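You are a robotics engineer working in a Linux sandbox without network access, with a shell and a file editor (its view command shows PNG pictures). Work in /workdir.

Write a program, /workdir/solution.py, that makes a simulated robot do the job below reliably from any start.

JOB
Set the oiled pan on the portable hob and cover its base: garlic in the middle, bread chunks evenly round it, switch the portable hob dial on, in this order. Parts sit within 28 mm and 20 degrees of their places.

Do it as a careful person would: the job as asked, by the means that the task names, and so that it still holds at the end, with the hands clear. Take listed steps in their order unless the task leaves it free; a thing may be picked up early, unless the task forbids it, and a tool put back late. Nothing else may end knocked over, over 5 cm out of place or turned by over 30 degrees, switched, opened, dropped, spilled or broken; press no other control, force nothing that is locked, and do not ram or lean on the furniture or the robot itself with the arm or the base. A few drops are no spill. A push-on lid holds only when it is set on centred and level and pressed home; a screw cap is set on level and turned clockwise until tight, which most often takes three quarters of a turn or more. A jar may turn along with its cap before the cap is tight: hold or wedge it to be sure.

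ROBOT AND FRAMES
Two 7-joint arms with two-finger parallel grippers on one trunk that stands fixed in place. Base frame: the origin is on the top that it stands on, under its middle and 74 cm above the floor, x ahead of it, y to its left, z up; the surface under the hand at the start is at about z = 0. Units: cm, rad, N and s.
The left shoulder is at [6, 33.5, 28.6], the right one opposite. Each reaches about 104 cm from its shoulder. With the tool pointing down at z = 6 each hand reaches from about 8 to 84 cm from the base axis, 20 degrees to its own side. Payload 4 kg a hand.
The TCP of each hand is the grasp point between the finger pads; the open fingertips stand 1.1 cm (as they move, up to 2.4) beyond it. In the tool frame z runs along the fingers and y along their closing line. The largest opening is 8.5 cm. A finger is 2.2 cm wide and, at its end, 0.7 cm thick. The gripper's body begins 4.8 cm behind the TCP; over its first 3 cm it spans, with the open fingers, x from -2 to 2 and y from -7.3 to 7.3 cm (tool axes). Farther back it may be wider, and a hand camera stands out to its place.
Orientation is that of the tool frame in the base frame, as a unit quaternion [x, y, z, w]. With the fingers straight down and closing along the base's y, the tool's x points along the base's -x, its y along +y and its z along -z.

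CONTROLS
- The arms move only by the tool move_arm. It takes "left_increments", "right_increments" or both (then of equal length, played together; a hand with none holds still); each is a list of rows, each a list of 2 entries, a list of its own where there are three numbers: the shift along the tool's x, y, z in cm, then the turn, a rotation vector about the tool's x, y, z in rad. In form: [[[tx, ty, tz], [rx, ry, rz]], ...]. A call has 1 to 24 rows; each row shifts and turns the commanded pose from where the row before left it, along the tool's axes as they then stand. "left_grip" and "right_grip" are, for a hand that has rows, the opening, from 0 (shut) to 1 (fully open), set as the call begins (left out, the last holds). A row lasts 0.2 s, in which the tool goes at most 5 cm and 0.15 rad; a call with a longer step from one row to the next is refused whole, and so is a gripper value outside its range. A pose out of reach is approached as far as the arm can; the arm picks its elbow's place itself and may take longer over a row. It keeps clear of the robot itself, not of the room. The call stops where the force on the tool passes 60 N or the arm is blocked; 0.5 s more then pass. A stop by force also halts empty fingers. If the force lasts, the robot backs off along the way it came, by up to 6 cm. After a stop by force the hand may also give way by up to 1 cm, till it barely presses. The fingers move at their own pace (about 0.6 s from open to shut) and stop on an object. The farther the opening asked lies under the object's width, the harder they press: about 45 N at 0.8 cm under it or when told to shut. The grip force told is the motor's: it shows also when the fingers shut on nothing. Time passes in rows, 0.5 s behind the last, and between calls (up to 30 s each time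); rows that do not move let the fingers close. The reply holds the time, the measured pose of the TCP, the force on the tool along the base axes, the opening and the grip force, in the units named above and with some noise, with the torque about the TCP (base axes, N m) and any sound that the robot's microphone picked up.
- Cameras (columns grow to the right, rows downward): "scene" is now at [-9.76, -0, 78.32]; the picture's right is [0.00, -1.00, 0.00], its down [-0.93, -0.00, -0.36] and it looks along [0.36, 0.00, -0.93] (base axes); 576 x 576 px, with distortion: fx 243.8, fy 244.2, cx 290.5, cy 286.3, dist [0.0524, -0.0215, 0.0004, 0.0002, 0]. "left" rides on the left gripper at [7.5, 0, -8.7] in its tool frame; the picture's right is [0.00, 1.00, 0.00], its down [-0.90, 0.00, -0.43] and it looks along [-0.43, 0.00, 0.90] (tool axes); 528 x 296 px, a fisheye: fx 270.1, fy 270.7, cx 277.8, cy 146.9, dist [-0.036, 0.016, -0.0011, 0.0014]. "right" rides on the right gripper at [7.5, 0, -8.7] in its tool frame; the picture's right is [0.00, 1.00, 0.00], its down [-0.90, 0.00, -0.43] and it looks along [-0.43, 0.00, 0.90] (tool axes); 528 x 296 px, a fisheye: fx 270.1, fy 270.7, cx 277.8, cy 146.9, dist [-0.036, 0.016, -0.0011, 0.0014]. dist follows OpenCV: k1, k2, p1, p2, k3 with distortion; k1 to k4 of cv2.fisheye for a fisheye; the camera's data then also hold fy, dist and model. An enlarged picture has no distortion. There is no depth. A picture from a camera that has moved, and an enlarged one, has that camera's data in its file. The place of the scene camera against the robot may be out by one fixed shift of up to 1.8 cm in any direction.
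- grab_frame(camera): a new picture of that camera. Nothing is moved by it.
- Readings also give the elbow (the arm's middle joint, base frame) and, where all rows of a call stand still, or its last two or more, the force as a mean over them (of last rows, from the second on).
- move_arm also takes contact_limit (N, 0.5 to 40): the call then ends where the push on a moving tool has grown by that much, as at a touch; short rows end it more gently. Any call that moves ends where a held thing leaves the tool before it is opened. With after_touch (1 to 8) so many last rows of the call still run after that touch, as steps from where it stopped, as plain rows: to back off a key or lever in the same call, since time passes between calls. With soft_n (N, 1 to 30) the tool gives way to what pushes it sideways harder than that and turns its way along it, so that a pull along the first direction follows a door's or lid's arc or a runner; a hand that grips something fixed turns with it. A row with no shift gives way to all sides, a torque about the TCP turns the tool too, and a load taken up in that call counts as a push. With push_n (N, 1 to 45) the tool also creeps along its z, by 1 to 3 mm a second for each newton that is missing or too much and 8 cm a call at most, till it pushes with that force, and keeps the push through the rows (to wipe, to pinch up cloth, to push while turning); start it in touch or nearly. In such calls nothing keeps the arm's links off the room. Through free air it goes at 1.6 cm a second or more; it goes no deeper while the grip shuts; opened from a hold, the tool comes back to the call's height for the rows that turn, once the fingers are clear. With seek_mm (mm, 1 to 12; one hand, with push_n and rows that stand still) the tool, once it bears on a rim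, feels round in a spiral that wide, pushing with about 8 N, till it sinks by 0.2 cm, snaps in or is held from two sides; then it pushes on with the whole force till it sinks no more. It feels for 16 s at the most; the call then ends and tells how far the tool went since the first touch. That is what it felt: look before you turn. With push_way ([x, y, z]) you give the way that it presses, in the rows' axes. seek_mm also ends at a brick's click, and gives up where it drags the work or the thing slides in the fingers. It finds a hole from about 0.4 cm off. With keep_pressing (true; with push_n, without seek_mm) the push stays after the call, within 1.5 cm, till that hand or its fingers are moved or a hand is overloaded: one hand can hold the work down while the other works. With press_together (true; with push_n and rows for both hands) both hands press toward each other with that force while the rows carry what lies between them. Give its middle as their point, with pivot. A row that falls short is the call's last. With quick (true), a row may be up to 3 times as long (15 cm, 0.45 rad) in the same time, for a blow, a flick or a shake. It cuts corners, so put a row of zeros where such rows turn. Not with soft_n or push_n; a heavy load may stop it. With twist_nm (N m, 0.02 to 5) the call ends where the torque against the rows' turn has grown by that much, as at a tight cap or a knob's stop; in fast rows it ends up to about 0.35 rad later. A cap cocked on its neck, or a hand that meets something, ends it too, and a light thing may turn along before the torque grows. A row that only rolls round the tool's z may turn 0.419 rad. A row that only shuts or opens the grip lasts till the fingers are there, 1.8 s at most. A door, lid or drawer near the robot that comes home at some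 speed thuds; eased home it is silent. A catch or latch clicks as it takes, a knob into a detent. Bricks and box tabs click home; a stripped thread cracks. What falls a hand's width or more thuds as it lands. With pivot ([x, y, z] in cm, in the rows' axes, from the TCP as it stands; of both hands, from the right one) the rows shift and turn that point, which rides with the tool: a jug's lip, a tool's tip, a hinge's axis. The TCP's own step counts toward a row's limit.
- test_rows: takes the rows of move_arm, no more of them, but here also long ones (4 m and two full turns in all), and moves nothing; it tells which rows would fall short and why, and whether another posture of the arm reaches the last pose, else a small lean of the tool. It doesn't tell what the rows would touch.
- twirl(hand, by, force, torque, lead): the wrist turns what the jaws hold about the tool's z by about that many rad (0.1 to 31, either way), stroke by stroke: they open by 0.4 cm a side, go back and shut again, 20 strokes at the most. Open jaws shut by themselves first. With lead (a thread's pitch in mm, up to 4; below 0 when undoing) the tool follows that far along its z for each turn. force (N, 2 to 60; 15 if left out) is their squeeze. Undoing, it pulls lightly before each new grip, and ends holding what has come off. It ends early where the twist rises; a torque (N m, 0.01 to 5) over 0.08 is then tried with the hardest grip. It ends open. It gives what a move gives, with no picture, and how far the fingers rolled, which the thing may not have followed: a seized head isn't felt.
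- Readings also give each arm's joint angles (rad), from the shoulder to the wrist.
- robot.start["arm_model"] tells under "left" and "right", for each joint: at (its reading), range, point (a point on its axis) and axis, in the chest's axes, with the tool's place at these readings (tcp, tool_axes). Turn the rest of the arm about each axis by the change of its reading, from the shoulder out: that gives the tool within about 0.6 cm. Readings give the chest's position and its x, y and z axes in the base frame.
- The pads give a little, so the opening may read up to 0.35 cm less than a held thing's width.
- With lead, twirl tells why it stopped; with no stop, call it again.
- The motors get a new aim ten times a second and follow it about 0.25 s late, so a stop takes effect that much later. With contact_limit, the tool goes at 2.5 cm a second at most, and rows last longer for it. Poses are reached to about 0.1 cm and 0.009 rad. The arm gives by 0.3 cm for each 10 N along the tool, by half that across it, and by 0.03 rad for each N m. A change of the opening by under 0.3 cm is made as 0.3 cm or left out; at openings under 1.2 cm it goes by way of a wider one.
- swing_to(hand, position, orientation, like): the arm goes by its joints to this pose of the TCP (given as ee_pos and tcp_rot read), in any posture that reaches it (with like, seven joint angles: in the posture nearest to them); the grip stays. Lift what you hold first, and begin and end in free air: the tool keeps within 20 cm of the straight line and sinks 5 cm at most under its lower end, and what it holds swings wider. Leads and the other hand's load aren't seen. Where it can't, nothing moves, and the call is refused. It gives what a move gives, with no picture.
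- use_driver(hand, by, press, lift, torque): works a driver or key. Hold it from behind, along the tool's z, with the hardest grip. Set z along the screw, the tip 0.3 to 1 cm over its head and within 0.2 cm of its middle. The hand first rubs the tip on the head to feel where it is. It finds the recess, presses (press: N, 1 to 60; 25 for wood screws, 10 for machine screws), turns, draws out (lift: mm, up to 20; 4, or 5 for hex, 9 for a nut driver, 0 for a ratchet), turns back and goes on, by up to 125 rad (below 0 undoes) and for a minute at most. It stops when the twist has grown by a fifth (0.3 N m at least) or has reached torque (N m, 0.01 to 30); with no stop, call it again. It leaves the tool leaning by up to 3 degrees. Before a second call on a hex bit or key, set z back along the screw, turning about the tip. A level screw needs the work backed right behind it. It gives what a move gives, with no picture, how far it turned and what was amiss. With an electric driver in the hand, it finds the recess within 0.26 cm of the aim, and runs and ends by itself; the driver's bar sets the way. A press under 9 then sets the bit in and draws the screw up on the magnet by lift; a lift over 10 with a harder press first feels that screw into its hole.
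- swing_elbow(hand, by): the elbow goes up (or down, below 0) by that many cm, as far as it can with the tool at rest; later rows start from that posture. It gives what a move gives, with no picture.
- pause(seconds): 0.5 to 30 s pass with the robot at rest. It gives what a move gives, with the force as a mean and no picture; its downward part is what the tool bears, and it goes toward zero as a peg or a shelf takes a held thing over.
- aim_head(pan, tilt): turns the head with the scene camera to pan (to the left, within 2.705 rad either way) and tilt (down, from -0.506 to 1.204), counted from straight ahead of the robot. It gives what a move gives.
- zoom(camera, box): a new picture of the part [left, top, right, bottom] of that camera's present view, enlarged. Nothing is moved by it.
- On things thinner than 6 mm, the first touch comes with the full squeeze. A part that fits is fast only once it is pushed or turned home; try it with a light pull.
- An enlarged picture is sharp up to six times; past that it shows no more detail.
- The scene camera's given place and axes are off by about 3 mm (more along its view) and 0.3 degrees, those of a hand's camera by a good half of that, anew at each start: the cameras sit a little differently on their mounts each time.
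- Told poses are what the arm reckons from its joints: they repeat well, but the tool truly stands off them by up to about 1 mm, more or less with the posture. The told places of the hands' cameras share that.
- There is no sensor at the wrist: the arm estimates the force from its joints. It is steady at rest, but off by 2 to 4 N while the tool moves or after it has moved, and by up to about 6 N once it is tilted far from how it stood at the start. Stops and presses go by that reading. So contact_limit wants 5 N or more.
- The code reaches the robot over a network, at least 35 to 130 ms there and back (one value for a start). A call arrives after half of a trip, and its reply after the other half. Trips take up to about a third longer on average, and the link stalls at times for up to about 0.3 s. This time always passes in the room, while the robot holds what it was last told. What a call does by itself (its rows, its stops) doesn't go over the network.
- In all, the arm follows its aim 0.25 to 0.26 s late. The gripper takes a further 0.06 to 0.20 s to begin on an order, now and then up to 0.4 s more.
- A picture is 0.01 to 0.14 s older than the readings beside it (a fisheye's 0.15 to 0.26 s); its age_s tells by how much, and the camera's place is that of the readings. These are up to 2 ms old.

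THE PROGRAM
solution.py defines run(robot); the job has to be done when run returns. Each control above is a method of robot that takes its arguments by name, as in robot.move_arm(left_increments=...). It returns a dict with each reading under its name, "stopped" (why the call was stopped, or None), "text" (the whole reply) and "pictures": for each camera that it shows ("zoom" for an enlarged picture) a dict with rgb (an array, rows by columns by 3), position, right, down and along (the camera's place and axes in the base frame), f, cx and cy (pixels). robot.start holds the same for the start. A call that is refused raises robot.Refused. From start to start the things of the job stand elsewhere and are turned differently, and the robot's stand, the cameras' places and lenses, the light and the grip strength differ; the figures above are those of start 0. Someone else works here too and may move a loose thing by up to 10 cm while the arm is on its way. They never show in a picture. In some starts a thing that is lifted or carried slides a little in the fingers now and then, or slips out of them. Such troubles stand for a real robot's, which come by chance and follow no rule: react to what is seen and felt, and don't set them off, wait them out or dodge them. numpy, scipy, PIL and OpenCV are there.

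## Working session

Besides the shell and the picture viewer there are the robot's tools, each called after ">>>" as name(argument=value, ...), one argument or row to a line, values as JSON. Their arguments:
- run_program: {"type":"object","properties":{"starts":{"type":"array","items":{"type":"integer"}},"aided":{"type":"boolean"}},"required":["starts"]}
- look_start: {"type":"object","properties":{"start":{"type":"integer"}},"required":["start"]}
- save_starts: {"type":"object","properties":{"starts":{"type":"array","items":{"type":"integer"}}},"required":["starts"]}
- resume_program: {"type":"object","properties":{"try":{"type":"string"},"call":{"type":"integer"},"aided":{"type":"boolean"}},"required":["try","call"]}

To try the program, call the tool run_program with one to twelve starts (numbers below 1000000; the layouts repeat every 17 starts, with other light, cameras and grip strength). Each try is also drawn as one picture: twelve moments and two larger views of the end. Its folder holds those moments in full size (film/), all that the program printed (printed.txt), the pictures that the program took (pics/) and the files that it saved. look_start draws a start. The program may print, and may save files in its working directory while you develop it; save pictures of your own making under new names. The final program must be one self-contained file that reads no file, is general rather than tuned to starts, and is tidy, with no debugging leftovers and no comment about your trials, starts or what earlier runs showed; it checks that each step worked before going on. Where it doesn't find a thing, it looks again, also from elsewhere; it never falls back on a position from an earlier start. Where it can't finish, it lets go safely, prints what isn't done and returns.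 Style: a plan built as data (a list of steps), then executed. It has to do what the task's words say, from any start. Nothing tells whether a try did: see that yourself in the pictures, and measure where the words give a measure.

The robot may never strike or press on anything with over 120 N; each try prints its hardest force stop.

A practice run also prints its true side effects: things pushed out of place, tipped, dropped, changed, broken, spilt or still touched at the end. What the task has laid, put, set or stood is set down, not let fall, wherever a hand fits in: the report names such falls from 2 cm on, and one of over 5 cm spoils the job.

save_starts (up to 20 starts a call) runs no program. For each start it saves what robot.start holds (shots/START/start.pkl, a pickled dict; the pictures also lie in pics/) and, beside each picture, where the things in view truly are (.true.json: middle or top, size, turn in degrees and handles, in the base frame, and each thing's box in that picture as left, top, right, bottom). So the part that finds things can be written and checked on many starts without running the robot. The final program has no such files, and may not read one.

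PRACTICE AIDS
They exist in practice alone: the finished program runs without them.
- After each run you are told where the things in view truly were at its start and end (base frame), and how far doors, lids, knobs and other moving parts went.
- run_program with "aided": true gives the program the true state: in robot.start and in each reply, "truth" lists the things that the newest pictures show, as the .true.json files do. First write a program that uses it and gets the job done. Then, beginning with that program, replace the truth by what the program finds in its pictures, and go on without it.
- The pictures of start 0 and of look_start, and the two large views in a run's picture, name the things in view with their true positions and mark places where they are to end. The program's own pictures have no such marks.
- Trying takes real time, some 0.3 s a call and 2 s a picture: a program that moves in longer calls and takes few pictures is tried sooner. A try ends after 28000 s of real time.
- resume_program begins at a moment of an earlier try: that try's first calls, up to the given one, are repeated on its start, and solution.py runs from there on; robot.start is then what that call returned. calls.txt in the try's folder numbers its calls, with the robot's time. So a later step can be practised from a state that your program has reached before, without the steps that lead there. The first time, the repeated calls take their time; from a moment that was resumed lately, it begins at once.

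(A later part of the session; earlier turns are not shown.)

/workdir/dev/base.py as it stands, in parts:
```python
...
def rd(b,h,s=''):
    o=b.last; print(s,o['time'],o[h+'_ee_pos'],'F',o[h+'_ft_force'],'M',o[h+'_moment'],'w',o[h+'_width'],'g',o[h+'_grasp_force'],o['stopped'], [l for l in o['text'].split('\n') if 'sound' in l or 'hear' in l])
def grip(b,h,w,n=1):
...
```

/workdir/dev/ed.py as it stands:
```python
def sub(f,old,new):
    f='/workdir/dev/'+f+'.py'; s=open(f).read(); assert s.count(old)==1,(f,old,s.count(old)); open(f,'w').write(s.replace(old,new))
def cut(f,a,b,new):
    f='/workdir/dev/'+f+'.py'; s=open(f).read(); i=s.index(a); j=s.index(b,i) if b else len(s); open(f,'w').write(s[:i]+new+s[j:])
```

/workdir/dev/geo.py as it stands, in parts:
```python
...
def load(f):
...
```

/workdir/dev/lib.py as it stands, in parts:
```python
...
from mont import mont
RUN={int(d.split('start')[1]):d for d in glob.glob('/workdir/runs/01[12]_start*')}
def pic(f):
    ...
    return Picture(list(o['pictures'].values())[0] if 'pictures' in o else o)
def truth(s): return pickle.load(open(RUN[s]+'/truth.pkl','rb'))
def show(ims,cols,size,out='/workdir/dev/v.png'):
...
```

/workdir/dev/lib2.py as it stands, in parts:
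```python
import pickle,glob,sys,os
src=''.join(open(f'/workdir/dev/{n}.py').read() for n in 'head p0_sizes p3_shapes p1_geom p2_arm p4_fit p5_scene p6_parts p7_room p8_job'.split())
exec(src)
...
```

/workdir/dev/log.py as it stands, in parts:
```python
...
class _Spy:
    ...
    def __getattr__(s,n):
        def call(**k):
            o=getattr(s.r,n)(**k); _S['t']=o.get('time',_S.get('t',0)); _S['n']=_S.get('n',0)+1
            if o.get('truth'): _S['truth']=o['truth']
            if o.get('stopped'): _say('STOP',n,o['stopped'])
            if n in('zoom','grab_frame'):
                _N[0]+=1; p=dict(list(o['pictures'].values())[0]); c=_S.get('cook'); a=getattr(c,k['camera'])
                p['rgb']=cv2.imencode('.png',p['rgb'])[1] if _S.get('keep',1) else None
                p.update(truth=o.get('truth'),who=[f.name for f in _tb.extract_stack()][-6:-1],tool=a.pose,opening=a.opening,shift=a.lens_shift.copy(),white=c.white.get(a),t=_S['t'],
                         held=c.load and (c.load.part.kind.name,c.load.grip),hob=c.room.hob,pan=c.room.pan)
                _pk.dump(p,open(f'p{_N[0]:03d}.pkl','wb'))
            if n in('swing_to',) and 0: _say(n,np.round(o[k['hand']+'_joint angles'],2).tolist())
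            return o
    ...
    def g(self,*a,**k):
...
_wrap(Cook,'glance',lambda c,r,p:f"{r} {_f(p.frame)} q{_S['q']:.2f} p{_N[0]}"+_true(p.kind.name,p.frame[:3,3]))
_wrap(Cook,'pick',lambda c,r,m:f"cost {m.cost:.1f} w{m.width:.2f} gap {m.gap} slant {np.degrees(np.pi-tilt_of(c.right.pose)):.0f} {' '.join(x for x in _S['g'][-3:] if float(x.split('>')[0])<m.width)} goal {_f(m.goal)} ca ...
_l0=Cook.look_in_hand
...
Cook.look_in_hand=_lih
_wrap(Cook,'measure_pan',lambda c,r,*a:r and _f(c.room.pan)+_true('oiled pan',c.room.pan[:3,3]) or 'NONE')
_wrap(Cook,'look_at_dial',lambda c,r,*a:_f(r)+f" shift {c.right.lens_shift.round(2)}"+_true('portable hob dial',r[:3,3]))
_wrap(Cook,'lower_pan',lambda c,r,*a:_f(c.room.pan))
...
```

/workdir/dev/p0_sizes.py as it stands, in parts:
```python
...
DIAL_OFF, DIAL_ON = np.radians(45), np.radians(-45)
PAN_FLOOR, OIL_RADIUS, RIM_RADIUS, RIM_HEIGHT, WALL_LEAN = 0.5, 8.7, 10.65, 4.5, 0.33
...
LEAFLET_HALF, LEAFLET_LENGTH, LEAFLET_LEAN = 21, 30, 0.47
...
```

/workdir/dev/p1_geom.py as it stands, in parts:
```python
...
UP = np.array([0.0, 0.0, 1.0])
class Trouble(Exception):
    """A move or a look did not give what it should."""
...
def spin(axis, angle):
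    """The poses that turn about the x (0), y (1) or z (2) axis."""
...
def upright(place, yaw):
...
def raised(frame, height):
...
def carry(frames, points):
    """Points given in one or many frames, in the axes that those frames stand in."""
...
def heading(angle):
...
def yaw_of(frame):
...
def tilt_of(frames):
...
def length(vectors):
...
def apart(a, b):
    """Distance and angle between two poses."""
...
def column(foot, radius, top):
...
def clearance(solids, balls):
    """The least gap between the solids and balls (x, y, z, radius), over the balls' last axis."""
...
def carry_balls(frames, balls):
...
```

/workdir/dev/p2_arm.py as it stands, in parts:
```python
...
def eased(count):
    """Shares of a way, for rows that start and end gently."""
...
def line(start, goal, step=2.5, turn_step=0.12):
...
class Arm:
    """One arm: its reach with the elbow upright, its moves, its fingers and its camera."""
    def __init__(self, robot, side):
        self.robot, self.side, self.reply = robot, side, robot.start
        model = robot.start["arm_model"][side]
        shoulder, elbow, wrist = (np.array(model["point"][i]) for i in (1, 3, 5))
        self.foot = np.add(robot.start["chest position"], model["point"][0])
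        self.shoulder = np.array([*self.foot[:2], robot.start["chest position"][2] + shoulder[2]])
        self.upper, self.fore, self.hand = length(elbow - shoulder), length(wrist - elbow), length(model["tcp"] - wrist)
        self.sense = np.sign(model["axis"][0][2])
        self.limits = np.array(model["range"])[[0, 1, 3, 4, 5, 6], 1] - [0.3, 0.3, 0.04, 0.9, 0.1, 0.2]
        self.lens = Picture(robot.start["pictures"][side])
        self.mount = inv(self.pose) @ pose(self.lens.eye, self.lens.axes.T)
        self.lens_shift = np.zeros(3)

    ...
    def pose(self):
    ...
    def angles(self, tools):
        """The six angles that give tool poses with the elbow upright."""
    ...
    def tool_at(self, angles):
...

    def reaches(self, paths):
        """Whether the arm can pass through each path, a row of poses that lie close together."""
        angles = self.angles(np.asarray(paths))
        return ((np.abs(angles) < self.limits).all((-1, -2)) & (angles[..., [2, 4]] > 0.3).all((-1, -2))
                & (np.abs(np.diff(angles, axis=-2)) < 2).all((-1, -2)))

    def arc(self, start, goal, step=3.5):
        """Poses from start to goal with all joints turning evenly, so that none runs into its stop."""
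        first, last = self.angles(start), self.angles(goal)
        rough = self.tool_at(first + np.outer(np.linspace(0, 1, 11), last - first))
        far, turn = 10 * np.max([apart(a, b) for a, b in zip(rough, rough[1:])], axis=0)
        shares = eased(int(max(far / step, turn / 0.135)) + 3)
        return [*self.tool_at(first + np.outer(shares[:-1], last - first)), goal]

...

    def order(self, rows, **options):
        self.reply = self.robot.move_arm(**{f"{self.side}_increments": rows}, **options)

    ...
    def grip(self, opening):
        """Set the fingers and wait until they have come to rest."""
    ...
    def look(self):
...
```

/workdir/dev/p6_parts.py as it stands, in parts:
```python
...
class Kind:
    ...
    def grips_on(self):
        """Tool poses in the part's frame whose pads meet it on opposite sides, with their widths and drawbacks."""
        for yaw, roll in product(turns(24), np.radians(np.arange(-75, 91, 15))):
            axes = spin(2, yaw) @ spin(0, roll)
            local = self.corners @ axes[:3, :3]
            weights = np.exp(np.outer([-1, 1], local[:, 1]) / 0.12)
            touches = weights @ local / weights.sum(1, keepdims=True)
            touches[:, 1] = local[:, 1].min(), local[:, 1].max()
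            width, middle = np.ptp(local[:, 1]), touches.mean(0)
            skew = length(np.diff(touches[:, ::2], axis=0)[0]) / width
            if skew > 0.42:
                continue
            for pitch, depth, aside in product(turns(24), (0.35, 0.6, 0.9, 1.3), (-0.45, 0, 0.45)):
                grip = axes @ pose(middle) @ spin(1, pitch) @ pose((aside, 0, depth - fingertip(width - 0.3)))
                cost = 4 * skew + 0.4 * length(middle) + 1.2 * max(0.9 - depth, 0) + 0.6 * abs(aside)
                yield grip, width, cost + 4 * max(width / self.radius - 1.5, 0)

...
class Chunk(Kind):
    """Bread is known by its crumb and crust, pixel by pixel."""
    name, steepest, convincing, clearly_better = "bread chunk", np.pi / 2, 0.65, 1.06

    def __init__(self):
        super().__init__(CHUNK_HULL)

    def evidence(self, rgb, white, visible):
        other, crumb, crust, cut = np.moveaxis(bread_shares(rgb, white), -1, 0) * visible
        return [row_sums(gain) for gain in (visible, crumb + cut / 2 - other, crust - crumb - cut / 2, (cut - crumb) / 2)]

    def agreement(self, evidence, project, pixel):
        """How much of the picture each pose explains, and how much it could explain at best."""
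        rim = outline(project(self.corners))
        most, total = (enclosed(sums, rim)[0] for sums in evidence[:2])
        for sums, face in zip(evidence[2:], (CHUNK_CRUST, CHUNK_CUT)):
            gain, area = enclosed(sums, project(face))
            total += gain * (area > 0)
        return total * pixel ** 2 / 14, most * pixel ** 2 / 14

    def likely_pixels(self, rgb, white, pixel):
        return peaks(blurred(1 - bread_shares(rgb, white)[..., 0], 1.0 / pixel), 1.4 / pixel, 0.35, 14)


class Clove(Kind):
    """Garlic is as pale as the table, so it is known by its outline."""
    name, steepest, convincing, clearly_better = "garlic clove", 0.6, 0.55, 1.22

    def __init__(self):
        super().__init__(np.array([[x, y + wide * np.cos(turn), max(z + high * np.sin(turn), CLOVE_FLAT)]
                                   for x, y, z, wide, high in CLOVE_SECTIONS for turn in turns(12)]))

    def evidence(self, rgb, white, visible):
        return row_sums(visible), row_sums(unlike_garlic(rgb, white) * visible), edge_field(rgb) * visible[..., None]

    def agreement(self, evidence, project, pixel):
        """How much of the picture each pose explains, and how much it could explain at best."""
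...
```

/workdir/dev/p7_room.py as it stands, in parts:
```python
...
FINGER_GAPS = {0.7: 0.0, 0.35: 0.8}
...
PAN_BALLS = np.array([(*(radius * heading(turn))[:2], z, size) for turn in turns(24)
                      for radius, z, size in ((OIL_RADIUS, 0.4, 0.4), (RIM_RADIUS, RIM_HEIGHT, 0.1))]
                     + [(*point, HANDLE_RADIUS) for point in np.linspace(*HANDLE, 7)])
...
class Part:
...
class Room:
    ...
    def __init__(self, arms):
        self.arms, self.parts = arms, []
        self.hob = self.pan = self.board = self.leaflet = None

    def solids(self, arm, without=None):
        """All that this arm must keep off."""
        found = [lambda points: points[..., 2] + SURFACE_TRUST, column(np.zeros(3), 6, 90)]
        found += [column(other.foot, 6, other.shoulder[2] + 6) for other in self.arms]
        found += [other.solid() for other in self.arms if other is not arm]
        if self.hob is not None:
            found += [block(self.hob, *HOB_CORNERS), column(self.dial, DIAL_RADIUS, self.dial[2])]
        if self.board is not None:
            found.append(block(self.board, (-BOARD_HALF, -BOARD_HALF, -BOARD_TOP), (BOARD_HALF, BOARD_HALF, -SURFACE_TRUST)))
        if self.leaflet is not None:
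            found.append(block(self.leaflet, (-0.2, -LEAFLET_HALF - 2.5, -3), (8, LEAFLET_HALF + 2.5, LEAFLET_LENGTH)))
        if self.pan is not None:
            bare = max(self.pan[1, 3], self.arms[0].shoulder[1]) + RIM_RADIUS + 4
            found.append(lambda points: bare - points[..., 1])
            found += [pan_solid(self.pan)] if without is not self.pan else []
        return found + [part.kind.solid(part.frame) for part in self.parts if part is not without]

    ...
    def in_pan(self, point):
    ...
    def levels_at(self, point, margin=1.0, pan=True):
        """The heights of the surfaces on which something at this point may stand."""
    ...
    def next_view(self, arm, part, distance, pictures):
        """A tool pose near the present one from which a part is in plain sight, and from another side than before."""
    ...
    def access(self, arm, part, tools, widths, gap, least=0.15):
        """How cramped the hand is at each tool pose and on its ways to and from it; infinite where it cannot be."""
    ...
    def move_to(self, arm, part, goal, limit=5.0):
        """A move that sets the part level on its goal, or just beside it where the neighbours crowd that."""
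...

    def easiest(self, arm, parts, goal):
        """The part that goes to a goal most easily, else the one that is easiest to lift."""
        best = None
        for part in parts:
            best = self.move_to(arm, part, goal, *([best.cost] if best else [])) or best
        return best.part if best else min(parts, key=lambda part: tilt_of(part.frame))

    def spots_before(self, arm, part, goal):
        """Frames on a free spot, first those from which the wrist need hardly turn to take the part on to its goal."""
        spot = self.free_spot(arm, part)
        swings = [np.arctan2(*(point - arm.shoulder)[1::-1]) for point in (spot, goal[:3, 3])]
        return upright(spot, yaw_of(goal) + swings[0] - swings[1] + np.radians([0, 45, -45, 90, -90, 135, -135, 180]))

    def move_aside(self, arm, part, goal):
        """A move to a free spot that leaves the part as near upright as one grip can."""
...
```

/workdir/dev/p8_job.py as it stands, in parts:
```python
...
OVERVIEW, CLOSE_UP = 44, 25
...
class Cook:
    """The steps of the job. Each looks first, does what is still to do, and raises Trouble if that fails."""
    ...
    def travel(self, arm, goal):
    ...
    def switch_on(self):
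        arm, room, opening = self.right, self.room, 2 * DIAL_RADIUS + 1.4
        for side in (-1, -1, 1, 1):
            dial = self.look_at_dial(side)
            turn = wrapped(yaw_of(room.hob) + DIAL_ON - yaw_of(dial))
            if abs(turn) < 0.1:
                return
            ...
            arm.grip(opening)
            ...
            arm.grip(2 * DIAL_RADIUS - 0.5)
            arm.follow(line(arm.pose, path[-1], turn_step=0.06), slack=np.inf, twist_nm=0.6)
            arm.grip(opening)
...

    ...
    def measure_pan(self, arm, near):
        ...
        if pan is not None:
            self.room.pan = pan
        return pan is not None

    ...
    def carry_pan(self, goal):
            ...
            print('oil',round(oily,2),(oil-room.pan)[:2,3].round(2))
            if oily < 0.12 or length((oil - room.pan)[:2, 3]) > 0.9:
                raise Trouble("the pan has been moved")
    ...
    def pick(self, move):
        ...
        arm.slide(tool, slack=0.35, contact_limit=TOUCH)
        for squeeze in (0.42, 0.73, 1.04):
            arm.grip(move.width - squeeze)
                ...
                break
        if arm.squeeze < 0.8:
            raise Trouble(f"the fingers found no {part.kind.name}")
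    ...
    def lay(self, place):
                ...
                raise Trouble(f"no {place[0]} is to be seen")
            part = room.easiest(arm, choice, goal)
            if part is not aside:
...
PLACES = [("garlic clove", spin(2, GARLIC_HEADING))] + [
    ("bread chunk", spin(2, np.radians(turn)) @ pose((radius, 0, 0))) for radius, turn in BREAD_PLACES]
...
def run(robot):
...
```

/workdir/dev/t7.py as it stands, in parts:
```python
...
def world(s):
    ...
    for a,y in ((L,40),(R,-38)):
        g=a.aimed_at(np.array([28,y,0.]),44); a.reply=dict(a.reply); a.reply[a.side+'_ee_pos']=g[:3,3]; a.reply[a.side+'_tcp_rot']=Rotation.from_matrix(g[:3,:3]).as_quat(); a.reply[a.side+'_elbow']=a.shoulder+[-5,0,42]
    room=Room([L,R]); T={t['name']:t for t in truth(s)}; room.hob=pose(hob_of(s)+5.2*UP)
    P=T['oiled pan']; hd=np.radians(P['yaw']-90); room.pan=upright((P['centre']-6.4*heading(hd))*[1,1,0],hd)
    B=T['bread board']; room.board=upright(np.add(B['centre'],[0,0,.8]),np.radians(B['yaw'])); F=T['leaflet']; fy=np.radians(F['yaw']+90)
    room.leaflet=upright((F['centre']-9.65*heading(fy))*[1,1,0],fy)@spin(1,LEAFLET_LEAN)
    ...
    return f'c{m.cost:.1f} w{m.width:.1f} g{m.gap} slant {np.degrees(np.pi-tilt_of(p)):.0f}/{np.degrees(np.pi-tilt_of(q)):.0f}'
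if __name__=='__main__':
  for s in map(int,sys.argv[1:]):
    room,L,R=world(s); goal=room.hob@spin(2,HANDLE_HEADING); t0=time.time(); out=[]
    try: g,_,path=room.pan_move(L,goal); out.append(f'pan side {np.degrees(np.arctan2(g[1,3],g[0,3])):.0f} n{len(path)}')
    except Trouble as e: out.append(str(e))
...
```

```bash
cd /workdir; for s in 3 8 10 15; do echo "== $s"; grep -v '!!     \|look_at_dial' runs/017_start$s/log.txt | cut -c1-200 | head -9; done; echo == 0; grep -v '!!     \|look_at_dial\|glance True\|in hand\|oil' runs/017_start0/log.txt | cut -c1-230;  echo == 2; grep  'pick\|END\|STOP' runs/017_start2/log.txt | cut -c1-200
```

```text
== 3
[59] survey (22s) shift [-0.14  0.16 -0.03] hob [39.2, 13.8, 5.2] y0 t0 board [35.0, -15.0, 1.6] y0 t0 leaflet [52.4, -14.75, 0.0] y0 t27 call 30
[96] measure_pan [39.47, 42.51, 0.0] y136 t0 TRUE [34.5, 46.7, 3.3] y-133.0 t0 
[96] !! set the pan on the hob: no grip on the pan's rim can take it to the hob
[108] measure_pan [39.37, 42.59, 0.0] y138 t0 TRUE [34.5, 46.7, 3.3] y-133.0 t0 
[108] !! set the pan on the hob: no grip on the pan's rim can take it to the hob
[120] measure_pan [39.37, 42.59, 0.0] y136 t0 TRUE [34.5, 46.7, 3.3] y-133.0 t0 
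[120] !! set the pan on the hob: no grip on the pan's rim can take it to the hob
[132] measure_pan [39.37, 42.51, 0.0] y136 t0 TRUE [34.5, 46.7, 3.3] y-133.0 t0 
[132] !! set the pan on the hob: no grip on the pan's rim can take it to the hob
== 8
[61] survey (19s) shift [-0.1   0.11 -0.02] hob [39.2, 13.8, 5.2] y0 t0 board [35.2, -14.85, 1.6] y0 t0 leaflet [52.8, -14.75, 0.0] y0 t27 call 31
[94] measure_pan [34.17, 48.17, 0.0] y-42 t0 TRUE [39.0, 43.8, 3.3] y49.0 t0 
[103] !! oil 0.64 [-0.24  0.64]
[105] !! oil 0.52 [-0.08  0.72]
[127] lower_pan [39.31, 13.92, 5.2] y120 t1 
[127] !! set the pan on the hob: the left arm has no free way
[133] END real 150 cpu 23 pics 18 calls 58
== 10
[60] survey (22s) shift [-0.04  0.2  -0.01] hob [39.2, -1.4, 5.2] y0 t0 board [36.35, -30.35, 1.6] y-1 t0 leaflet [52.8, -30.75, 0.0] y0 t27 call 31
[98] measure_pan [43.16, 30.33, 0.0] y72 t0 TRUE [45.1, 36.2, 3.3] y161.0 t0 
[98] !! set the pan on the hob: no grip on the pan's rim can take it to the hob
[98] END real 119 cpu 26 pics 16 calls 40
== 15
[58] survey (22s) shift [-0.21 -0.01 -0.04] hob [39.2, 8.4, 5.2] y0 t0 board [35.0, -20.15, 1.6] y0 t0 leaflet [51.33, -20.5, 0.0] y-2 t27 call 31
[93] measure_pan [29.11, 40.09, 0.0] y-28 t0 TRUE [34.5, 37.1, 3.3] y63.0 t0 
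[101] !! oil 0.65 [-0.16 -0.16]
[104] !! oil 0.51 [-0.16 -0.16]
[125] lower_pan [39.27, 8.44, 5.2] y120 t0 
[125] !! set the pan on the hob: the left arm has no free way
[130] END real 149 cpu 26 pics 18 calls 58
== 0
[57] survey (19s) shift [-0.01  0.17 -0.  ] hob [34.2, 3.6, 5.2] y0 t0 board [30.3, -25.0, 1.6] y0 t0 leaflet [48.0, -25.75, 0.0] y0 t27 call 32
[91] measure_pan [45.65, 32.39, 0.0] y-74 t0 TRUE [47.2, 26.5, 3.3] y15.0 t0 
[124] lower_pan [34.17, 3.47, 5.2] y120 t0 
[139] measure_pan [34.84, 3.6, 5.2] y120 t0 TRUE [31.4, 9.0, 8.5] y-150.0 t0 
[148] examine [43.81, -16.36, 0.78] y-58 t0 q1.02 TRUE [43.6, -16.4, 0.9] y-55.0 t0 
[172] pick cost 3.9 w3.11 gap 0.7 slant 0 2.69>2.73/0.1 2.38>2.39/0.0 2.07>2.35/9.5 goal [34.84, 3.6, 6.55] y-90 t0 call 77 
[183] glance False [34.84, 3.6, 6.55] y-90 t0 q1.28 p25 TRUE [34.5, 3.8, 6.6] y-49.0 t0 
[188] examine [34.74, 3.78, 6.6] y-49 t0 q1.28 TRUE [34.5, 3.8, 6.6] y-49.0 t0 
[207] pick cost 1.4 w2.26 gap 0.7 slant 0 1.84>2.21/10.9 goal [34.84, 3.6, 6.55] y-90 t0 call 97 
[229] examine [37.8, -24.92, 3.03] y90 t0 q0.93 TRUE [37.7, -24.9, 3.1] y91.0 t0 
[248] pick cost 1.6 w3.67 gap 0.7 slant 0 2.56>2.56/0.1 3.25>3.36/2.7 goal [40.39, 3.6, 7.2] y-0 t0 call 120 
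[250] STOP move_arm stopped in row 8 (right hand): the held thing left the tool; the commanded pose is now the measured one
[250] !! lay a bread chunk in place 1: the right arm ended 22.0 cm and 1.17 rad short (stopped in row 8 (right hand): the held thing left the tool; the commanded pose is now the measured one)
[261] measure_pan [34.92, 3.52, 5.2] y120 t0 TRUE [31.4, 9.0, 8.5] y-150.0 t0 
[278] survey (18s) shift [-0.01  0.17 -0.  ] hob [34.2, 3.6, 5.2] y0 t0 board [30.15, -25.0, 1.6] y0 t0 leaflet [48.0, -25.75, 0.0] y0 t27 call 148
[308] examine [40.01, -41.76, 1.47] y65 t0 q0.92 TRUE [39.9, -41.7, 1.5] y63.0 t0 
[326] pick cost 1.6 w3.67 gap 0.7 slant 0 3.25>3.23/3.2 goal [40.47, 3.52, 7.2] y-0 t0 call 161 
[350] examine [39.12, -23.75, 3.14] y100 t0 q0.94 TRUE [39.0, -23.8, 3.1] y105.0 t0 
[368] pick cost 1.6 w4.23 gap 0.7 slant 0 3.81>3.84/1.6 3.50>3.59/5.0 goal [34.92, 8.57, 7.2] y90 t0 call 183 
[390] examine [40.8, -34.98, 3.14] y-165 t0 q0.97 TRUE [40.6, -34.8, 3.1] y-161.0 t0 
[404] pick cost 1.6 w4.23 gap 0.7 slant 0 3.81>3.89/1.9 goal [29.87, 3.52, 7.2] y180 t0 call 202 
[439] examine [29.81, -38.66, 2.37] y-72 t32 q0.87 TRUE [29.6, -38.7, 2.4] y-72.0 t32 
[452] STOP move_arm stopped in row 3 (right hand): the held thing left the tool; the commanded pose is now the measured one
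[458] pick cost 1.8 w4.23 gap 0.7 slant 19 3.81>3.89/1.1 3.50>3.59/3.9 goal [34.92, -2.03, 7.2] y-90 t0 call 229 
[488] examine [13.58, -18.7, 1.5] y-23 t0 q0.91 TRUE [13.4, -18.8, 1.5] y-22.0 t0 
[497] !! lay a bread chunk in place 5: the right arm has no free way
[509] measure_pan [34.92, 3.6, 5.2] y120 t0 TRUE [31.4, 9.0, 8.5] y-150.0 t0 
[526] survey (5s) shift [-0.01  0.17 -0.  ] hob [34.2, 3.6, 5.2] y0 t0 board [30.15, -25.0, 1.6] y0 t0 leaflet [48.0, -25.75, 0.0] y0 t27 call 268
[550] examine [13.52, -18.64, 1.38] y-23 t0 q0.92 TRUE [13.4, -18.8, 1.5] y-22.0 t0 
[550] !! lay a bread chunk in place 5: the fingers cannot get at a bread chunk
[564] !! lay a bread chunk in place 5: the right arm has no free way
[564] !! lay a bread chunk in place 5: the right arm has no free way
[564] !! lay a bread chunk in place 5: the right arm has no free way
[564] !! lay a bread chunk in place 5: the right arm has no free way
[564] !! draw the hands back: the right arm has no free way
[564] !! Not done: lay a bread chunk in place 5; lay a bread chunk in place 6; lay a bread chunk in place 7; lay a bread chunk in place 8; check the pan's base; switch the hob on; draw the hands back
[564] END real 544 cpu 124 pics 87 calls 276
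== 2
[163] pick cost 2.7 w2.26 gap 0.7 slant 15 1.84>2.21/11.0 goal [39.6, 8.44, 6.55] y-94 t0 call 71 
[203] STOP move_arm stopped in row 3 (right hand): the held thing left the tool; the commanded pose is now the measured one
[205] pick cost 1.6 w3.67 gap 0.7 slant 0 2.56>2.58/0.1 3.25>3.37/1.8 goal [45.14, 8.05, 7.2] y-4 t0 call 90 
[246] pick cost 1.6 w3.67 gap 0.7 slant 0 3.25>3.33/2.6 goal [39.99, 13.98, 7.2] y86 t0 call 109 
[297] pick cost 1.9 w4.23 gap 0.7 slant 15 3.97>4.01/0.0 3.81>3.88/2.5 goal [34.06, 8.83, 7.2] y176 t0 call 131 
[342] pick cost 2.1 w3.67 gap 0.7 slant 15 3.25>3.33/1.3 2.94>3.09/4.9 goal [39.21, 2.9, 7.2] y-94 t0 call 154 
[411] pick cost 2.7 w3.96 gap 0.7 slant 15 3.54>3.57/0.4 3.23>3.33/1.7 goal [39.5, -19.5, 3.1] y13 t0 call 180 
[456] STOP move_arm stopped in row 3 (right hand): the held thing left the tool; the commanded pose is now the measured one
[459] pick cost 2.3 w3.67 gap 0.7 slant 0 3.25>3.37/2.5 goal [44.35, 12.57, 7.2] y41 t0 call 199 
[509] pick cost 4.8 w3.67 gap 0.7 slant 30 3.25>3.26/1.9 goal [35.66, 13.36, 7.2] y131 t0 call 218 
[569] pick cost 2.8 w3.67 gap 0.7 slant 19 3.25>3.37/1.9 goal [39.5, -19.5, 3.61] y-169 t16 call 247 
[602] pick cost 2.5 w3.67 gap 0.7 slant 0 3.25>3.33/2.6 goal [34.85, 4.31, 7.2] y-139 t0 call 265 
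[655] pick cost 2.2 w4.23 gap 0.7 slant 12 3.81>3.84/1.1 3.50>3.6/3.3 goal [39.5, -19.5, 3.1] y-71 t0 call 290 
[692] pick cost 2.3 w3.67 gap 0.7 slant 0 3.25>3.37/2.4 goal [43.73, 3.69, 7.2] y-49 t0 call 308 
[770] END real 728 cpu 148 pics 117 calls 379
```

```bash
cd /workdir; cat > dev/sim.py <<'EOF'
"""Offline planning test: ideal robot, perception from truth.  python dev/sim.py [-v] [-jSEED] starts"""
exec(open('/workdir/dev/lib2.py').read())
import time,traceback
RUN={int(d.split('start')[1]):d for d in glob.glob('/workdir/runs/01[12]_start*')}
truth=lambda s:pickle.load(open(RUN[s]+'/truth.pkl','rb'))
TL={(it['s'],it['i']):it['O'] for it in pickle.load(open('/workdir/dev/state3.pkl','rb'))[2] if it['O'][2,2]<.99}
W={}; OUT=[]
_kinds={Clove:Clove(),Chunk:Chunk()}; _Cl,_Ch=Clove,Chunk
Clove=lambda:_kinds[_Cl]; Chunk=lambda:_kinds[_Ch]
class Fake:
    class Refused(Exception): pass
    def __init__(s,n):
        s.start=pickle.load(open(f'/workdir/shots/{n}/start.pkl','rb')); s.state=dict(s.start); s.arms={a:Arm(s,a) for a in('left','right')}; s.t=0; s.n=0
        s.pose={a:s.arms[a].pose for a in s.arms}; s.ready=set()
    def out(s):
        for a,T in s.pose.items():
            A=s.arms[a]; s.state[a+'_ee_pos']=T[:3,3].tolist(); s.state[a+'_tcp_rot']=Rotation.from_matrix(T[:3,:3]).as_quat().tolist(); q=A.angles(T)
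            s.state[a+'_elbow']=(pose(A.shoulder)@spin(2,q[0])@spin(1,q[1])@pose(A.upper*UP))[:3,3].tolist(); s.state[a+'_joint angles']=[0]*7
        s.state['stopped']=None; s.n+=1; return dict(s.state)
    def move_arm(s,**k):
        for a in s.arms:
            for sh,tu in k.get(a+'_increments',[]):
                if length(np.array(sh))>5 or length(np.array(tu))>.15: raise s.Refused(f'row too long {sh} {tu}')
                s.pose[a]=s.pose[a]@pose(sh,Rotation.from_rotvec(tu).as_matrix()); s.t+=.2
                q=s.arms[a].angles(s.pose[a]); L=s.arms[a].limits+[0.2, 0.2, 0.04, 0.5, 0.08, 0.15]
                if a in s.ready and (abs(q)>L).any(): OUT.append(f'LIMIT {a} {q.round(2)}')
            if a+'_grip' in k:
                w=k[a+'_grip']*8.5; s.state[a+'_width']=max(w,.35); s.state[a+'_grasp_force']=3 if w<W.get('w',0) else 0
        s.t+=.5; return s.out()
    def swing_to(s,hand,position,orientation,like): s.pose[hand]=pose(position,Rotation.from_quat(orientation).as_matrix()); s.ready.add(hand); return s.out()
    def grab_frame(s,camera):
        C=s.pose[camera]@s.arms[camera].mount; s.t+=.1; W['pics']=W.get('pics',0)+1
        return {'pictures':dict.fromkeys((camera,'zoom'),dict(s.start['pictures'][camera],position=C[:3,3],right=C[:3,0],down=C[:3,1],along=C[:3,2]))}
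    def zoom(s,camera,box): return s.grab_frame(camera)
def noisy(F,p=.08,a=.03): return pose([*W['rng'].normal(0,p,2),0])@F@spin(2,W['rng'].normal(0,a))
table_tone=lambda v:np.zeros(3)+v[0].eye*0
find_hob=lambda v:W['hob']; find_board=lambda v,w:W['board']; find_leaflet=lambda v:W['leaflet']
find_dial=lambda p,n:upright(n,W['dial'])
find_oil=lambda v,w,n,r:(raised(W['pan'],PAN_FLOOR),1)
find_pan=lambda v,w,n,r:noisy(W['pan'],.1,.02) if length(W['pan'][:2,3]-n[:2])<5 else None
def near(p): return min(W['parts'],key=lambda q:length((q.frame-p.frame)[:3,3]))
Cook.parts_in=lambda c,t,k,n:[Part(k,noisy(p.frame)) for p in W['parts'] if p.kind is k]
def _ex(c,part):
    pics=[]
    for _ in range(4 if tilt_of(part.frame)>.1 else 2):
        c.travel(c.right,c.room.next_view(c.right,part,CLOSE_UP,pics)); pics.append(c.right.look())
    part.frame=noisy(near(part).frame)
Cook.examine=_ex
def _gl(c,p): p.frame=noisy(near(p).frame); return True
Cook.glance=_gl
Cook.look_in_hand=lambda c:None
_pick,_put,_low,_sw=Cook.pick,Cook.put,Cook.lower_pan,Cook.switch_on
def pick(c,m):
    W['w']=m.width; W['held']=near(m.part); sl=lambda T:f'{np.degrees(np.pi-tilt_of(T@m.grip)):.0f}'
    d=c.room.in_pan(m.goal[:3,3]); OUT.append((f'{m.cost:.1f}' if m.cost<3 else f'{m.cost:.1f}/w{m.width:.1f}/s{sl(m.part.frame)},{sl(m.goal)}') if d else f'ASIDE({m.part.frame[:2,3].round().astype(int)} t{np.degrees(tilt_of(m.part.frame)):.0f}>{np.degrees(tilt_of(m.goal)):.0f} c{m.cost:.1f} w{m.width:.1f} s{sl(m.part.frame)},{sl(m.goal)})')
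    _pick(c,m)
def put(c,goal):
    p=W['held']; _put(c,goal); W['w']=0
    p.frame=noisy(goal if tilt_of(goal)>.75 else upright(goal[:3,3]*[1,1,0]+(c.room.levels_at(goal[:3,3])[0]+p.kind.stand)*UP,yaw_of(goal)),.12,.05)
def low(c,g): OUT.append(f'pan side {np.degrees(np.arctan2(g[1,3],g[0,3])):.0f}'); _low(c,g); W['pan']=noisy(c.room.pan,.2,.02)
Cook.pick,Cook.put,Cook.lower_pan=pick,put,low
_fo=Arm.follow
def fo(a,p,**k):
    _fo(a,p,**k)
    if 'twist_nm' in k: W['dial']=DIAL_ON
Arm.follow=fo
_ro=Arm.route
def ro(a,*x,**k):
    try: return _ro(a,*x,**k)
    except Trouble:
        W['fail']=(a,a.pose,x); OUT.append('ROUTE '+'>'.join(f.name for f in traceback.extract_stack()[-5:-2])); raise
Arm.route=ro
def print(*a): OUT.append('!'+str(a[0])[:70]) if a[0]!='oil' else 0
def world(s,seed=0):
    T={t['name']:t for t in truth(s)}; W.clear(); W['rng']=np.random.default_rng(seed*100+s); W['dial']=DIAL_OFF
    W['hob']=pose(np.array(T['portable hob dial']['centre'])*[1,1,0]+[15.2,6.7,5.2])
    P=T['oiled pan']; hd=np.radians(P['yaw']-90); W['pan']=upright((P['centre']-6.4*heading(hd))*[1,1,0],hd)
    B=T['bread board']; W['board']=upright(np.add(B['centre'],[0,0,.8]),np.radians(B['yaw'])); F=T['leaflet']; fy=np.radians(F['yaw']+90)
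    W['leaflet']=upright((F['centre']-9.65*heading(fy))*[1,1,0],fy)@spin(1,LEAFLET_LEAN); K={k.name:k for k in _kinds.values()}
    W['parts']=[Part(K[t['name']],TL.get((s,i),upright(t['centre'],np.radians(t['yaw']))@spin(0,np.radians(t['tilt'])))) for i,t in enumerate(truth(s)) if t['name'] in K]
def go(s,seed=0):
    world(s,seed); OUT.clear(); r=Fake(s); t=time.time()
    try: run(r)
    except Exception: OUT.append(traceback.format_exc()[-600:])
    o=[x for i,x in enumerate(OUT) if x not in OUT[max(i-2,0):i] or x[0].isdigit()]
    sys.stdout.write(f'{s}: cpu {time.time()-t:.0f} t {r.t:.0f} | '+' | '.join(o).replace('!Done: the pan is on the hob with its base covered, and the hob is on.','OK')+'\n'); sys.stdout.flush()
if __name__=='__main__':
    seed=next((int(a[2:]) for a in sys.argv if a[:2]=='-j'),0)
    for s in [int(a) for a in sys.argv[1:] if a[0]!='-']: go(s,seed)
EOF
python - <<'EOF'
exec(open('dev/ed.py').read())
f='p7_room'
sub(f,'''        self.hob = self.pan = self.board = self.leaflet = None
''','''        self.hob = self.pan = self.board = self.leaflet = None
        self.left_edge = None

    def note_pan(self, frame):
        """The room is taken to be bare no farther to the left than the pan or the left arm have been seen to reach."""
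        self.pan = frame
        reach = carry(frame, PAN_BALLS[:, :3])[:, 1].max() + 4
        self.left_edge = max(self.left_edge or self.arms[0].shoulder[1] + 18, reach)
''')
sub(f,'''            bare = max(self.pan[1, 3], self.arms[0].shoulder[1]) + RIM_RADIUS + 4
            found.append(lambda points: bare - points[..., 1])
''','''            found.append(lambda points: self.left_edge - points[..., 1])
''')
f='p8_job'
sub(f,'''            self.room.pan = pan
        return pan is not None''','''            self.room.note_pan(pan)
        return pan is not None''')
sub(f,"if oily < 0.12 or length((oil - room.pan)[:2, 3]) > 0.9:","if oily < 0.25 or length((oil - room.pan)[:2, 3]) > 1.4:")
EOF
export OMP_NUM_THREADS=1 OPENBLAS_NUM_THREADS=1; (timeout 550 python dev/sim.py 0 3 8 > /tmp/a.txt 2>&1 &  timeout 550 python dev/sim.py 2 10 15 > /tmp/b.txt 2>&1; wait); cat /tmp/a.txt /tmp/b.txt
```

```text
0: cpu 96 t 418 | pan side 45 | 3.9/w3.1/s0,0 | 1.6 | 1.6 | 1.6 | 1.8 | 3.5/w3.7/s15,15 | ROUTE succeeds>lay>reach_for | !lay a bread chunk in place 6: the right arm has no free way | ROUTE succeeds>lay>_ex | !Not done:
3: cpu 72 t 542 | pan side 105 | ASIDE([23 -1] t151>88 c11.6 w3.3 s1,62) | ASIDE([ 39 -45] t88>8 c5.9 w3.3 s28,52) | 1.5 | 1.6 | 1.6 | 1.6 | 1.6 | 3.0/w3.7/s15,15 | 4.7/w3.7/s15,15 | 3.5/w3.7/s15,15 | ASIDE([50 -8] t32>8 c2.0 w4.0 s11,13) | 2.3 | OK
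8: cpu 7 t 158 | pan side -45 | !lay a garlic clove in place 0: the fingers cannot get at a garlic clov | ROUTE survey><genexpr>>view | !lay a garlic clove in place 0: the right arm has no free way | !Not done:
2: cpu 111 t 552 | pan side 60 | 2.8 | 1.6 | 1.6 | 2.0 | 2.1 | ASIDE([ 24 -25] t0>0 c1.8 w4.4 s15,15) | 2.3 | ASIDE([ 44 -37] t0>0 c2.9 w4.0 s15,15) | 2.4 | ASIDE([42 -8] t28>0 c2.2 w4.2 s11,30) | 2.3 | ASIDE([ 22 -33] t28>16 c2.7 w3.7 s18,29) | 2.3 | ROUTE survey><genexpr>>view | !check the pan's base: the right arm has no free way | !Not done:
10: cpu 73 t 515 | pan side -45 | 2.8 | 1.6 | 1.6 | 1.6 | 2.0 | 3.9/w3.7/s15,15 | 2.8 | ASIDE([ 29 -19] t0>0 c3.9 w4.4 s15,15) | 2.3 | ASIDE([ 47 -17] t99>64 c8.6 w4.7 s6,41) | ASIDE([ 41 -38] t64>16 c3.2 w3.9 s32,17) | 2.8 | OK
15: cpu 107 t 590 | pan side -45 | 2.8 | 1.6 | 1.6 | 1.6 | 1.6 | ASIDE([ 19 -18] t0>0 c1.8 w4.4 s15,15) | 2.8 | ASIDE([ 18 -26] t0>0 c3.3 w4.4 s30,30) | 2.3 | ASIDE([ 26 -27] t0>0 c1.8 w4.4 s15,15) | 2.3 | ASIDE([47 -7] t80>64 c10.3 w4.8 s10,26) | ASIDE([ 39 -20] t64>16 c2.2 w4.0 s31,17) | 2.5 | ROUTE survey><genexpr>>view | !check the pan's base: the right arm has no free way | !Not done:
```

```bash
cd /workdir; cat > dev/why.py <<'EOF'
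import sys; A=sys.argv[1:]; __name__='x'
exec(open('/workdir/dev/sim.py').read()); from builtins import print as pr
go(int(A[0]))
a,start,(goal,solids,balls)=W['fail']
pr(fr(start),a.angles(start).round(2),'->',fr(goal),a.angles(goal).round(2),a.limits)
pr('gaps',clearance(solids,carry_balls(np.array([start,goal]),balls)))
for up,down in ((0,0),(7,0),(12,7),(20,20)):
    first,last=raised(start,up),raised(goal,down); path=np.array(a.arc(first,last)); c=np.array([clearance([s],carry_balls(path,balls)) for s in solids]); i,j=np.unravel_index(c.argmin(),c.shape)
    pr(up,down,'reach',a.reaches(line(start,first)),a.reaches(line(last,goal)),'solid',i,'at',j,'/',len(path),round(c.min(),1),fr(path[j]))
EOF
python dev/why.py 8;  python dev/why.py 0
```

```text
8: cpu 7 t 158 | pan side -45 | !lay a garlic clove in place 0: the fingers cannot get at a garlic clov | ROUTE survey><genexpr>>view | !lay a garlic clove in place 0: the right arm has no free way | !Not done:
[38.63, 13.01, 33.6] y0 t166 [ 1.07  0.52  1.1  -0.22  1.41  1.1 ] -> [16.79, -12.03, 33.6] y0 t166 [ 1.42 -0.23  1.99 -0.25  1.35  1.47] [2.75433 1.89911 2.49073 2.15433 1.94204 2.85433]
gaps [13.69012623  3.59553838]
0 0 reach True True solid 1 at 9 / 13 1.9 [19.45, -6.26, 35.41] y-0 t166
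7 0 reach True True solid 1 at 10 / 14 1.8 [19.31, -6.45, 36.6] y-0 t166
12 7 reach True True solid 1 at 10 / 14 1.8 [19.29, -6.44, 43.61] y-0 t166
20 20 reach False True solid 1 at 9 / 13 1.8 [19.56, -5.95, 56.17] y-0 t166
0: cpu 105 t 418 | pan side 45 | 3.9/w3.1/s0,0 | 1.6 | 1.6 | 1.6 | 1.8 | 3.5/w3.7/s15,15 | ROUTE succeeds>lay>reach_for | !lay a bread chunk in place 6: the right arm has no free way | ROUTE succeeds>lay>_ex | !Not done:
[12.77, -18.85, 17.03] y20 t177 [ 1.06 -0.12  2.49  0.04  0.82  0.68] -> [9.6, -17.31, 16.52] y160 t160 [ 1.89  0.03  2.46 -0.35  0.9  -0.65] [2.75433 1.89911 2.49073 2.15433 1.94204 2.85433]
gaps [4.55591144 2.18016151]
0 0 reach True True solid 1 at 18 / 21 2.0 [9.82, -17.65, 16.47] y151 t161
7 0 reach True True solid 1 at 17 / 21 1.8 [10.17, -17.65, 17.22] y143 t162
12 7 reach True True solid 1 at 17 / 21 1.8 [10.04, -17.72, 23.98] y143 t162
20 20 reach True True solid 1 at 17 / 21 1.9 [10.01, -17.76, 36.4] y144 t162
```

```bash
cd /workdir; python - <<'EOF'
exec(open('dev/ed.py').read())
cut('p2_arm','    def arc(','    def order(','''    def arc(self, start, goal, bulge=0.0, step=3.5):
        """Poses from start to goal with all joints turning evenly, so that none runs into its stop; the way may bulge ahead."""
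        first, last = self.angles(start), self.angles(goal)

        def at(shares):
            return pose(np.outer(bulge * np.sin(np.pi * shares), [1, 0, 0])) @ self.tool_at(first + np.outer(shares, last - first))

        rough = at(np.linspace(0, 1, 11))
        far, turn = 10 * np.max([apart(a, b) for a, b in zip(rough, rough[1:])], axis=0)
        return [*at(eased(int(max(far / step, turn / 0.135)) + 3)[:-1]), goal]

    def route(self, goal, solids, balls, margin=2.5):
        """A path to a pose that strays no more than it must to keep the balls clear; only near its ends may it be tight."""
        start = self.pose
        ends = np.array([start, goal])
        gaps = clearance(solids, carry_balls(ends, balls))
        heights = 0, 3, 7, 12, 20, 28
        for up, down, bulge in sorted(product(heights, heights, (0, 4, 9, 15)), key=sum) if gaps[1] > 0 else ():
            first, last = raised(start, up), raised(goal, down)
            path = np.array((line(start, first) if up else []) + self.arc(first, last, bulge) + (line(last, goal) if down else []))
            aways = length(path[:, None, :3, 3] - ends[:, :3, 3])
            if (self.reaches(path, 0.7) and
                    (clearance(solids, carry_balls(path, balls)) >= np.minimum(margin, (gaps - 0.3 + 0.2 * aways).min(1))).all()):
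                return list(path)
        raise Trouble(f"the {self.side} arm has no free way")

''')
sub('p2_arm','''        self.limits = np.array(model["range"])[[0, 1, 3, 4, 5, 6], 1] - [0.3, 0.3, 0.04, 0.9, 0.1, 0.2]''','''        self.limits = np.array(model["range"])[[0, 1, 3, 4, 5, 6], 1]''')
cut('p2_arm','    def reaches(','    def arc(','''    def reaches(self, paths, reserve=1.0):
        """Whether the arm can pass through each path, a row of poses that lie close together."""
        angles = self.angles(np.asarray(paths))
        return ((np.abs(angles) < self.limits - reserve * JOINT_RESERVES).all((-1, -2))
                & (angles[..., [2, 4]] > 0.3 * reserve).all((-1, -2)) & (np.abs(np.diff(angles, axis=-2)) < 2).all((-1, -2)))

''')
sub('p2_arm','STILL = ','JOINT_RESERVES = np.array([0.3, 0.3, 0.05, 0.9, 0.1, 0.2])\nSTILL = ')
sub('p2_arm','self.reaches(path, 0.7)','self.reaches(path, 0.4)')
sub('sim',"L=s.arms[a].limits+[0.2, 0.2, 0.04, 0.5, 0.08, 0.15]","L=s.arms[a].limits")
f='p6_parts'
sub(f,'if skew > 0.42:','if skew > self.most_skew:')
sub(f,'''    name, steepest, convincing, clearly_better = "bread chunk", np.pi / 2, 0.65, 1.06
''','''    name, steepest, convincing, clearly_better = "bread chunk", np.pi / 2, 0.65, 1.06
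    most_skew, squeeze = 0.42, 0.42
''')
sub(f,'''    name, steepest, convincing, clearly_better = "garlic clove", 0.6, 0.55, 1.22
''','''    name, steepest, convincing, clearly_better = "garlic clove", 0.6, 0.55, 1.22
    most_skew, squeeze = 0.7, 0.34
''')
f='p7_room'
sub(f,'column(np.zeros(3), 6, 90)]','column(np.zeros(3), 6, 10), column(np.zeros(3), 4, 90)]')
cut(f,'    def easiest(','    def spots_before(','''    def choose(self, arm, parts, goal, crowded):
        """The part to take to a goal next. Those that a plain upright grip suits are saved for the crowded places."""
        def awkwardness(part):
            grips, widths = part.kind.grips, part.kind.widths
            plain = (tilt_of(grips) > np.pi - 0.1) & (abs(grips[:, 1, 1]) > 0.99)
            return min(self.access(arm, part, part.frame @ grips[plain], widths[plain], max(FINGER_GAPS)).min(), 9) + 9 * tilt_of(part.frame)

        parts = sorted(parts, key=awkwardness)
        for part in parts if crowded else parts[::-1]:
            if len(parts) == 1 or self.move_to(arm, part, goal, 3.5):
                return part
        return next((part for part in parts if self.move_aside(arm, part, goal)), parts[0])

''')
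f='p8_job'
sub(f,"part = room.easiest(arm, choice, goal)","part = room.choose(arm, choice, goal, sum(map(bool, settled)) > len(PLACES) / 2)")
cut(f,'        for squeeze in (0.42','        if arm.squeeze < 0.8','''        for opening in np.arange(move.width - part.kind.squeeze, part.kind.widths.min() - 0.9, -0.31):
            arm.grip(opening)
            if arm.squeeze > 1.6:
                break
''')
EOF
export OMP_NUM_THREADS=1 OPENBLAS_NUM_THREADS=1; (timeout 560 python dev/sim.py 0 3 8 1 4 5 > /tmp/a.txt 2>&1 &  timeout 560 python dev/sim.py 2 10 15 6 7 9 > /tmp/b.txt 2>&1; wait); cat /tmp/a.txt /tmp/b.txt
```

```text
0: cpu 84 t 539 | pan side 45 | 3.7/w2.8/s0,0 | 2.1 | ASIDE([ 13 -19] t0>0 c4.3 w4.4 s30,30) | 2.1 | 1.8 | 1.6 | 2.3 | 2.3 | ASIDE([ 16 -27] t0>0 c3.4 w4.4 s30,30) | 2.4 | ASIDE([ 27 -12] t45>16 c5.9 w4.7 s22,31) | 2.3 | OK
3: cpu 54 t 520 | pan side 105 | ASIDE([23 -1] t151>88 c11.6 w3.3 s1,62) | ASIDE([ 39 -45] t88>8 c5.9 w3.3 s28,52) | 1.5 | 2.6 | 2.2 | 2.0 | 2.1 | 2.3 | 2.3 | 2.3 | 2.3 | OK
8: cpu 77 t 565 | pan side -45 | ASIDE([ 22 -24] t0>0 c6.8 w2.8 s30,30) | 1.5 | 1.6 | 2.6 | 2.9 | 1.6 | 2.3 | 2.3 | ASIDE([ 20 -17] t0>0 c4.2 w4.7 s15,15) | 2.3 | ASIDE([51 -8] t163>104 c13.2 w4.7 s20,46) | ASIDE([ 38 -16] t104>16 c6.4 w4.7 s44,44) | 2.3 | OK
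1: cpu 31 t 411 | pan side 105 | 1.8 | 2.3 | 2.0 | 2.8 | 2.0 | 2.5 | 2.3 | 2.3 | 2.6 | OK
4: cpu 43 t 450 | pan side -45 | 2.8 | 2.1 | 2.0 | 2.9 | 1.6 | 2.3 | 2.5 | 2.5 | ASIDE([38 -7] t0>0 c4.5 w5.0 s15,15) | 2.3 | OK
5: cpu 33 t 421 | pan side -45 | 3.7/w3.3/s15,15 | 2.9 | 2.0 | 2.4 | 2.1 | 2.3 | 2.3 | 2.3 | 2.9 | OK
2: cpu 64 t 487 | pan side 60 | 2.8 | 3.3/w4.2/s28,0 | 2.0 | 2.1 | 2.9 | 2.3 | 2.4 | ASIDE([ 24 -25] t0>0 c1.8 w4.4 s15,15) | 2.3 | ASIDE([ 22 -33] t28>16 c2.7 w3.7 s18,29) | 2.3 | OK
10: cpu 71 t 511 | pan side -45 | 2.8 | 2.0 | 2.0 | 2.4 | 1.6 | 2.3 | 2.3 | ASIDE([ 29 -19] t0>0 c3.9 w4.4 s15,15) | 2.3 | ASIDE([ 47 -17] t99>64 c8.6 w4.7 s6,41) | ASIDE([ 41 -38] t64>16 c3.2 w3.9 s32,17) | 2.8 | OK
15: cpu 70 t 546 | pan side -45 | 2.8 | 2.0 | 2.6 | 1.6 | 1.6 | 2.8 | 2.3 | ASIDE([ 18 -26] t0>0 c3.3 w4.4 s30,30) | 2.3 | ASIDE([47 -6] t80>64 c10.2 w4.8 s10,26) | ASIDE([ 39 -19] t64>16 c2.2 w4.0 s31,17) | 2.5 | OK
6: cpu 49 t 454 | pan side -45 | 2.8 | 2.8 | 2.7 | 2.0 | 2.0 | 2.2 | 3.3/w3.7/s0,0 | 2.3 | ASIDE([ 19 -28] t0>0 c3.3 w4.4 s30,30) | 2.6 | OK
7: cpu 37 t 420 | pan side 90 | 2.9 | 2.8 | 2.1 | 2.0 | 2.1 | 2.5 | 2.8 | 2.3 | 5.0/w3.7/s30,30 | OK
9: cpu 3 t 98 | !set the pan on the hob: no grip on the pan's rim can take it to the ho | !Not done:
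```

```bash
cd /workdir; export OMP_NUM_THREADS=1 OPENBLAS_NUM_THREADS=1; (timeout 560 python dev/sim.py 11 12 13 14 16 > /tmp/a.txt 2>&1 & ) ; cat > dev/t9.py <<'EOF'
__name__='x'
exec(open('/workdir/dev/sim.py').read()); from builtins import print as pr
for s in range(17):
    world(s); T={t['name']:t for t in truth(s)}; pr(s,'hob',W['hob'][:2,3],'pan',fr(W['pan']),'rel',(W['pan']-W['hob'])[:2,3].round(1))
EOF
python dev/t9.py; sleep 240; cat /tmp/a.txt
```

```text
0 hob [34.   3.6] pan [45.54, 32.68, 0.0] y-75 t0 rel [11.5 29.1]
1 hob [39.   8.6] pan [40.71, 36.29, 0.0] y-160 t0 rel [ 1.7 27.7]
2 hob [39.   8.6] pan [38.32, 38.27, 0.0] y-163 t0 rel [-0.7 29.7]
3 hob [39.  13.6] pan [39.18, 42.34, 0.0] y137 t0 rel [ 0.2 28.7]
4 hob [39.   8.6] pan [32.46, 39.2, 0.0] y-30 t0 rel [-6.5 30.6]
5 hob [39.  13.6] pan [41.69, 45.55, 0.0] y64 t0 rel [ 2.7 31.9]
6 hob [39.  -1.4] pan [35.32, 39.15, 0.0] y4 t0 rel [-3.7 40.6]
7 hob [39.   8.6] pan [41.59, 39.2, 0.0] y149 t0 rel [ 2.6 30.6]
8 hob [39.  13.6] pan [34.17, 48.0, 0.0] y-41 t0 rel [-4.8 34.4]
9 hob [39.   8.6] pan [26.65, 33.51, 0.0] y-26 t0 rel [-12.4  24.9]
10 hob [39.  -1.4] pan [43.02, 30.15, 0.0] y71 t0 rel [ 4.  31.5]
11 hob [39.   8.6] pan [36.54, 47.54, 0.0] y-128 t0 rel [-2.5 38.9]
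12 hob [39.  13.6] pan [37.5, 53.39, 0.0] y-59 t0 rel [-1.5 39.8]
13 hob [34.   8.6] pan [41.54, 35.56, 0.0] y128 t0 rel [ 7.5 27. ]
14 hob [39.   3.6] pan [43.64, 35.33, 0.0] y145 t0 rel [ 4.6 31.7]
15 hob [39.   8.6] pan [28.8, 40.01, 0.0] y-27 t0 rel [-10.2  31.4]
16 hob [39.   8.6] pan [46.68, 45.95, 0.0] y-109 t0 rel [ 7.7 37.4]
11: cpu 37 t 424 | pan side 60 | 1.4 | 2.8 | 2.1 | 3.1/w3.7/s30,30 | 2.1 | 2.3 | 2.3 | 2.3 | 3.2/w3.7/s0,0 | OK
12: cpu 131 t 563 | pan side -45 | 1.4 | 2.1 | 2.1 | 1.6 | 1.6 | 3.6/w3.7/s0,0 | 2.3 | ASIDE([48 -3] t49>16 c3.8 w4.3 s2,31) | 2.3 | !lay a bread chunk in place 8: the fingers cannot get at a bread chunk | !Not done:
13: cpu 69 t 452 | pan side -90 | 3.7/w3.3/s15,15 | 2.0 | 2.1 | 2.1 | 2.1 | 2.3 | 2.8 | ASIDE([ 13 -23] t0>0 c3.2 w3.7 s30,30) | 2.3 | ASIDE([42 -8] t0>0 c2.9 w4.7 s0,0) | 2.3 | OK
```

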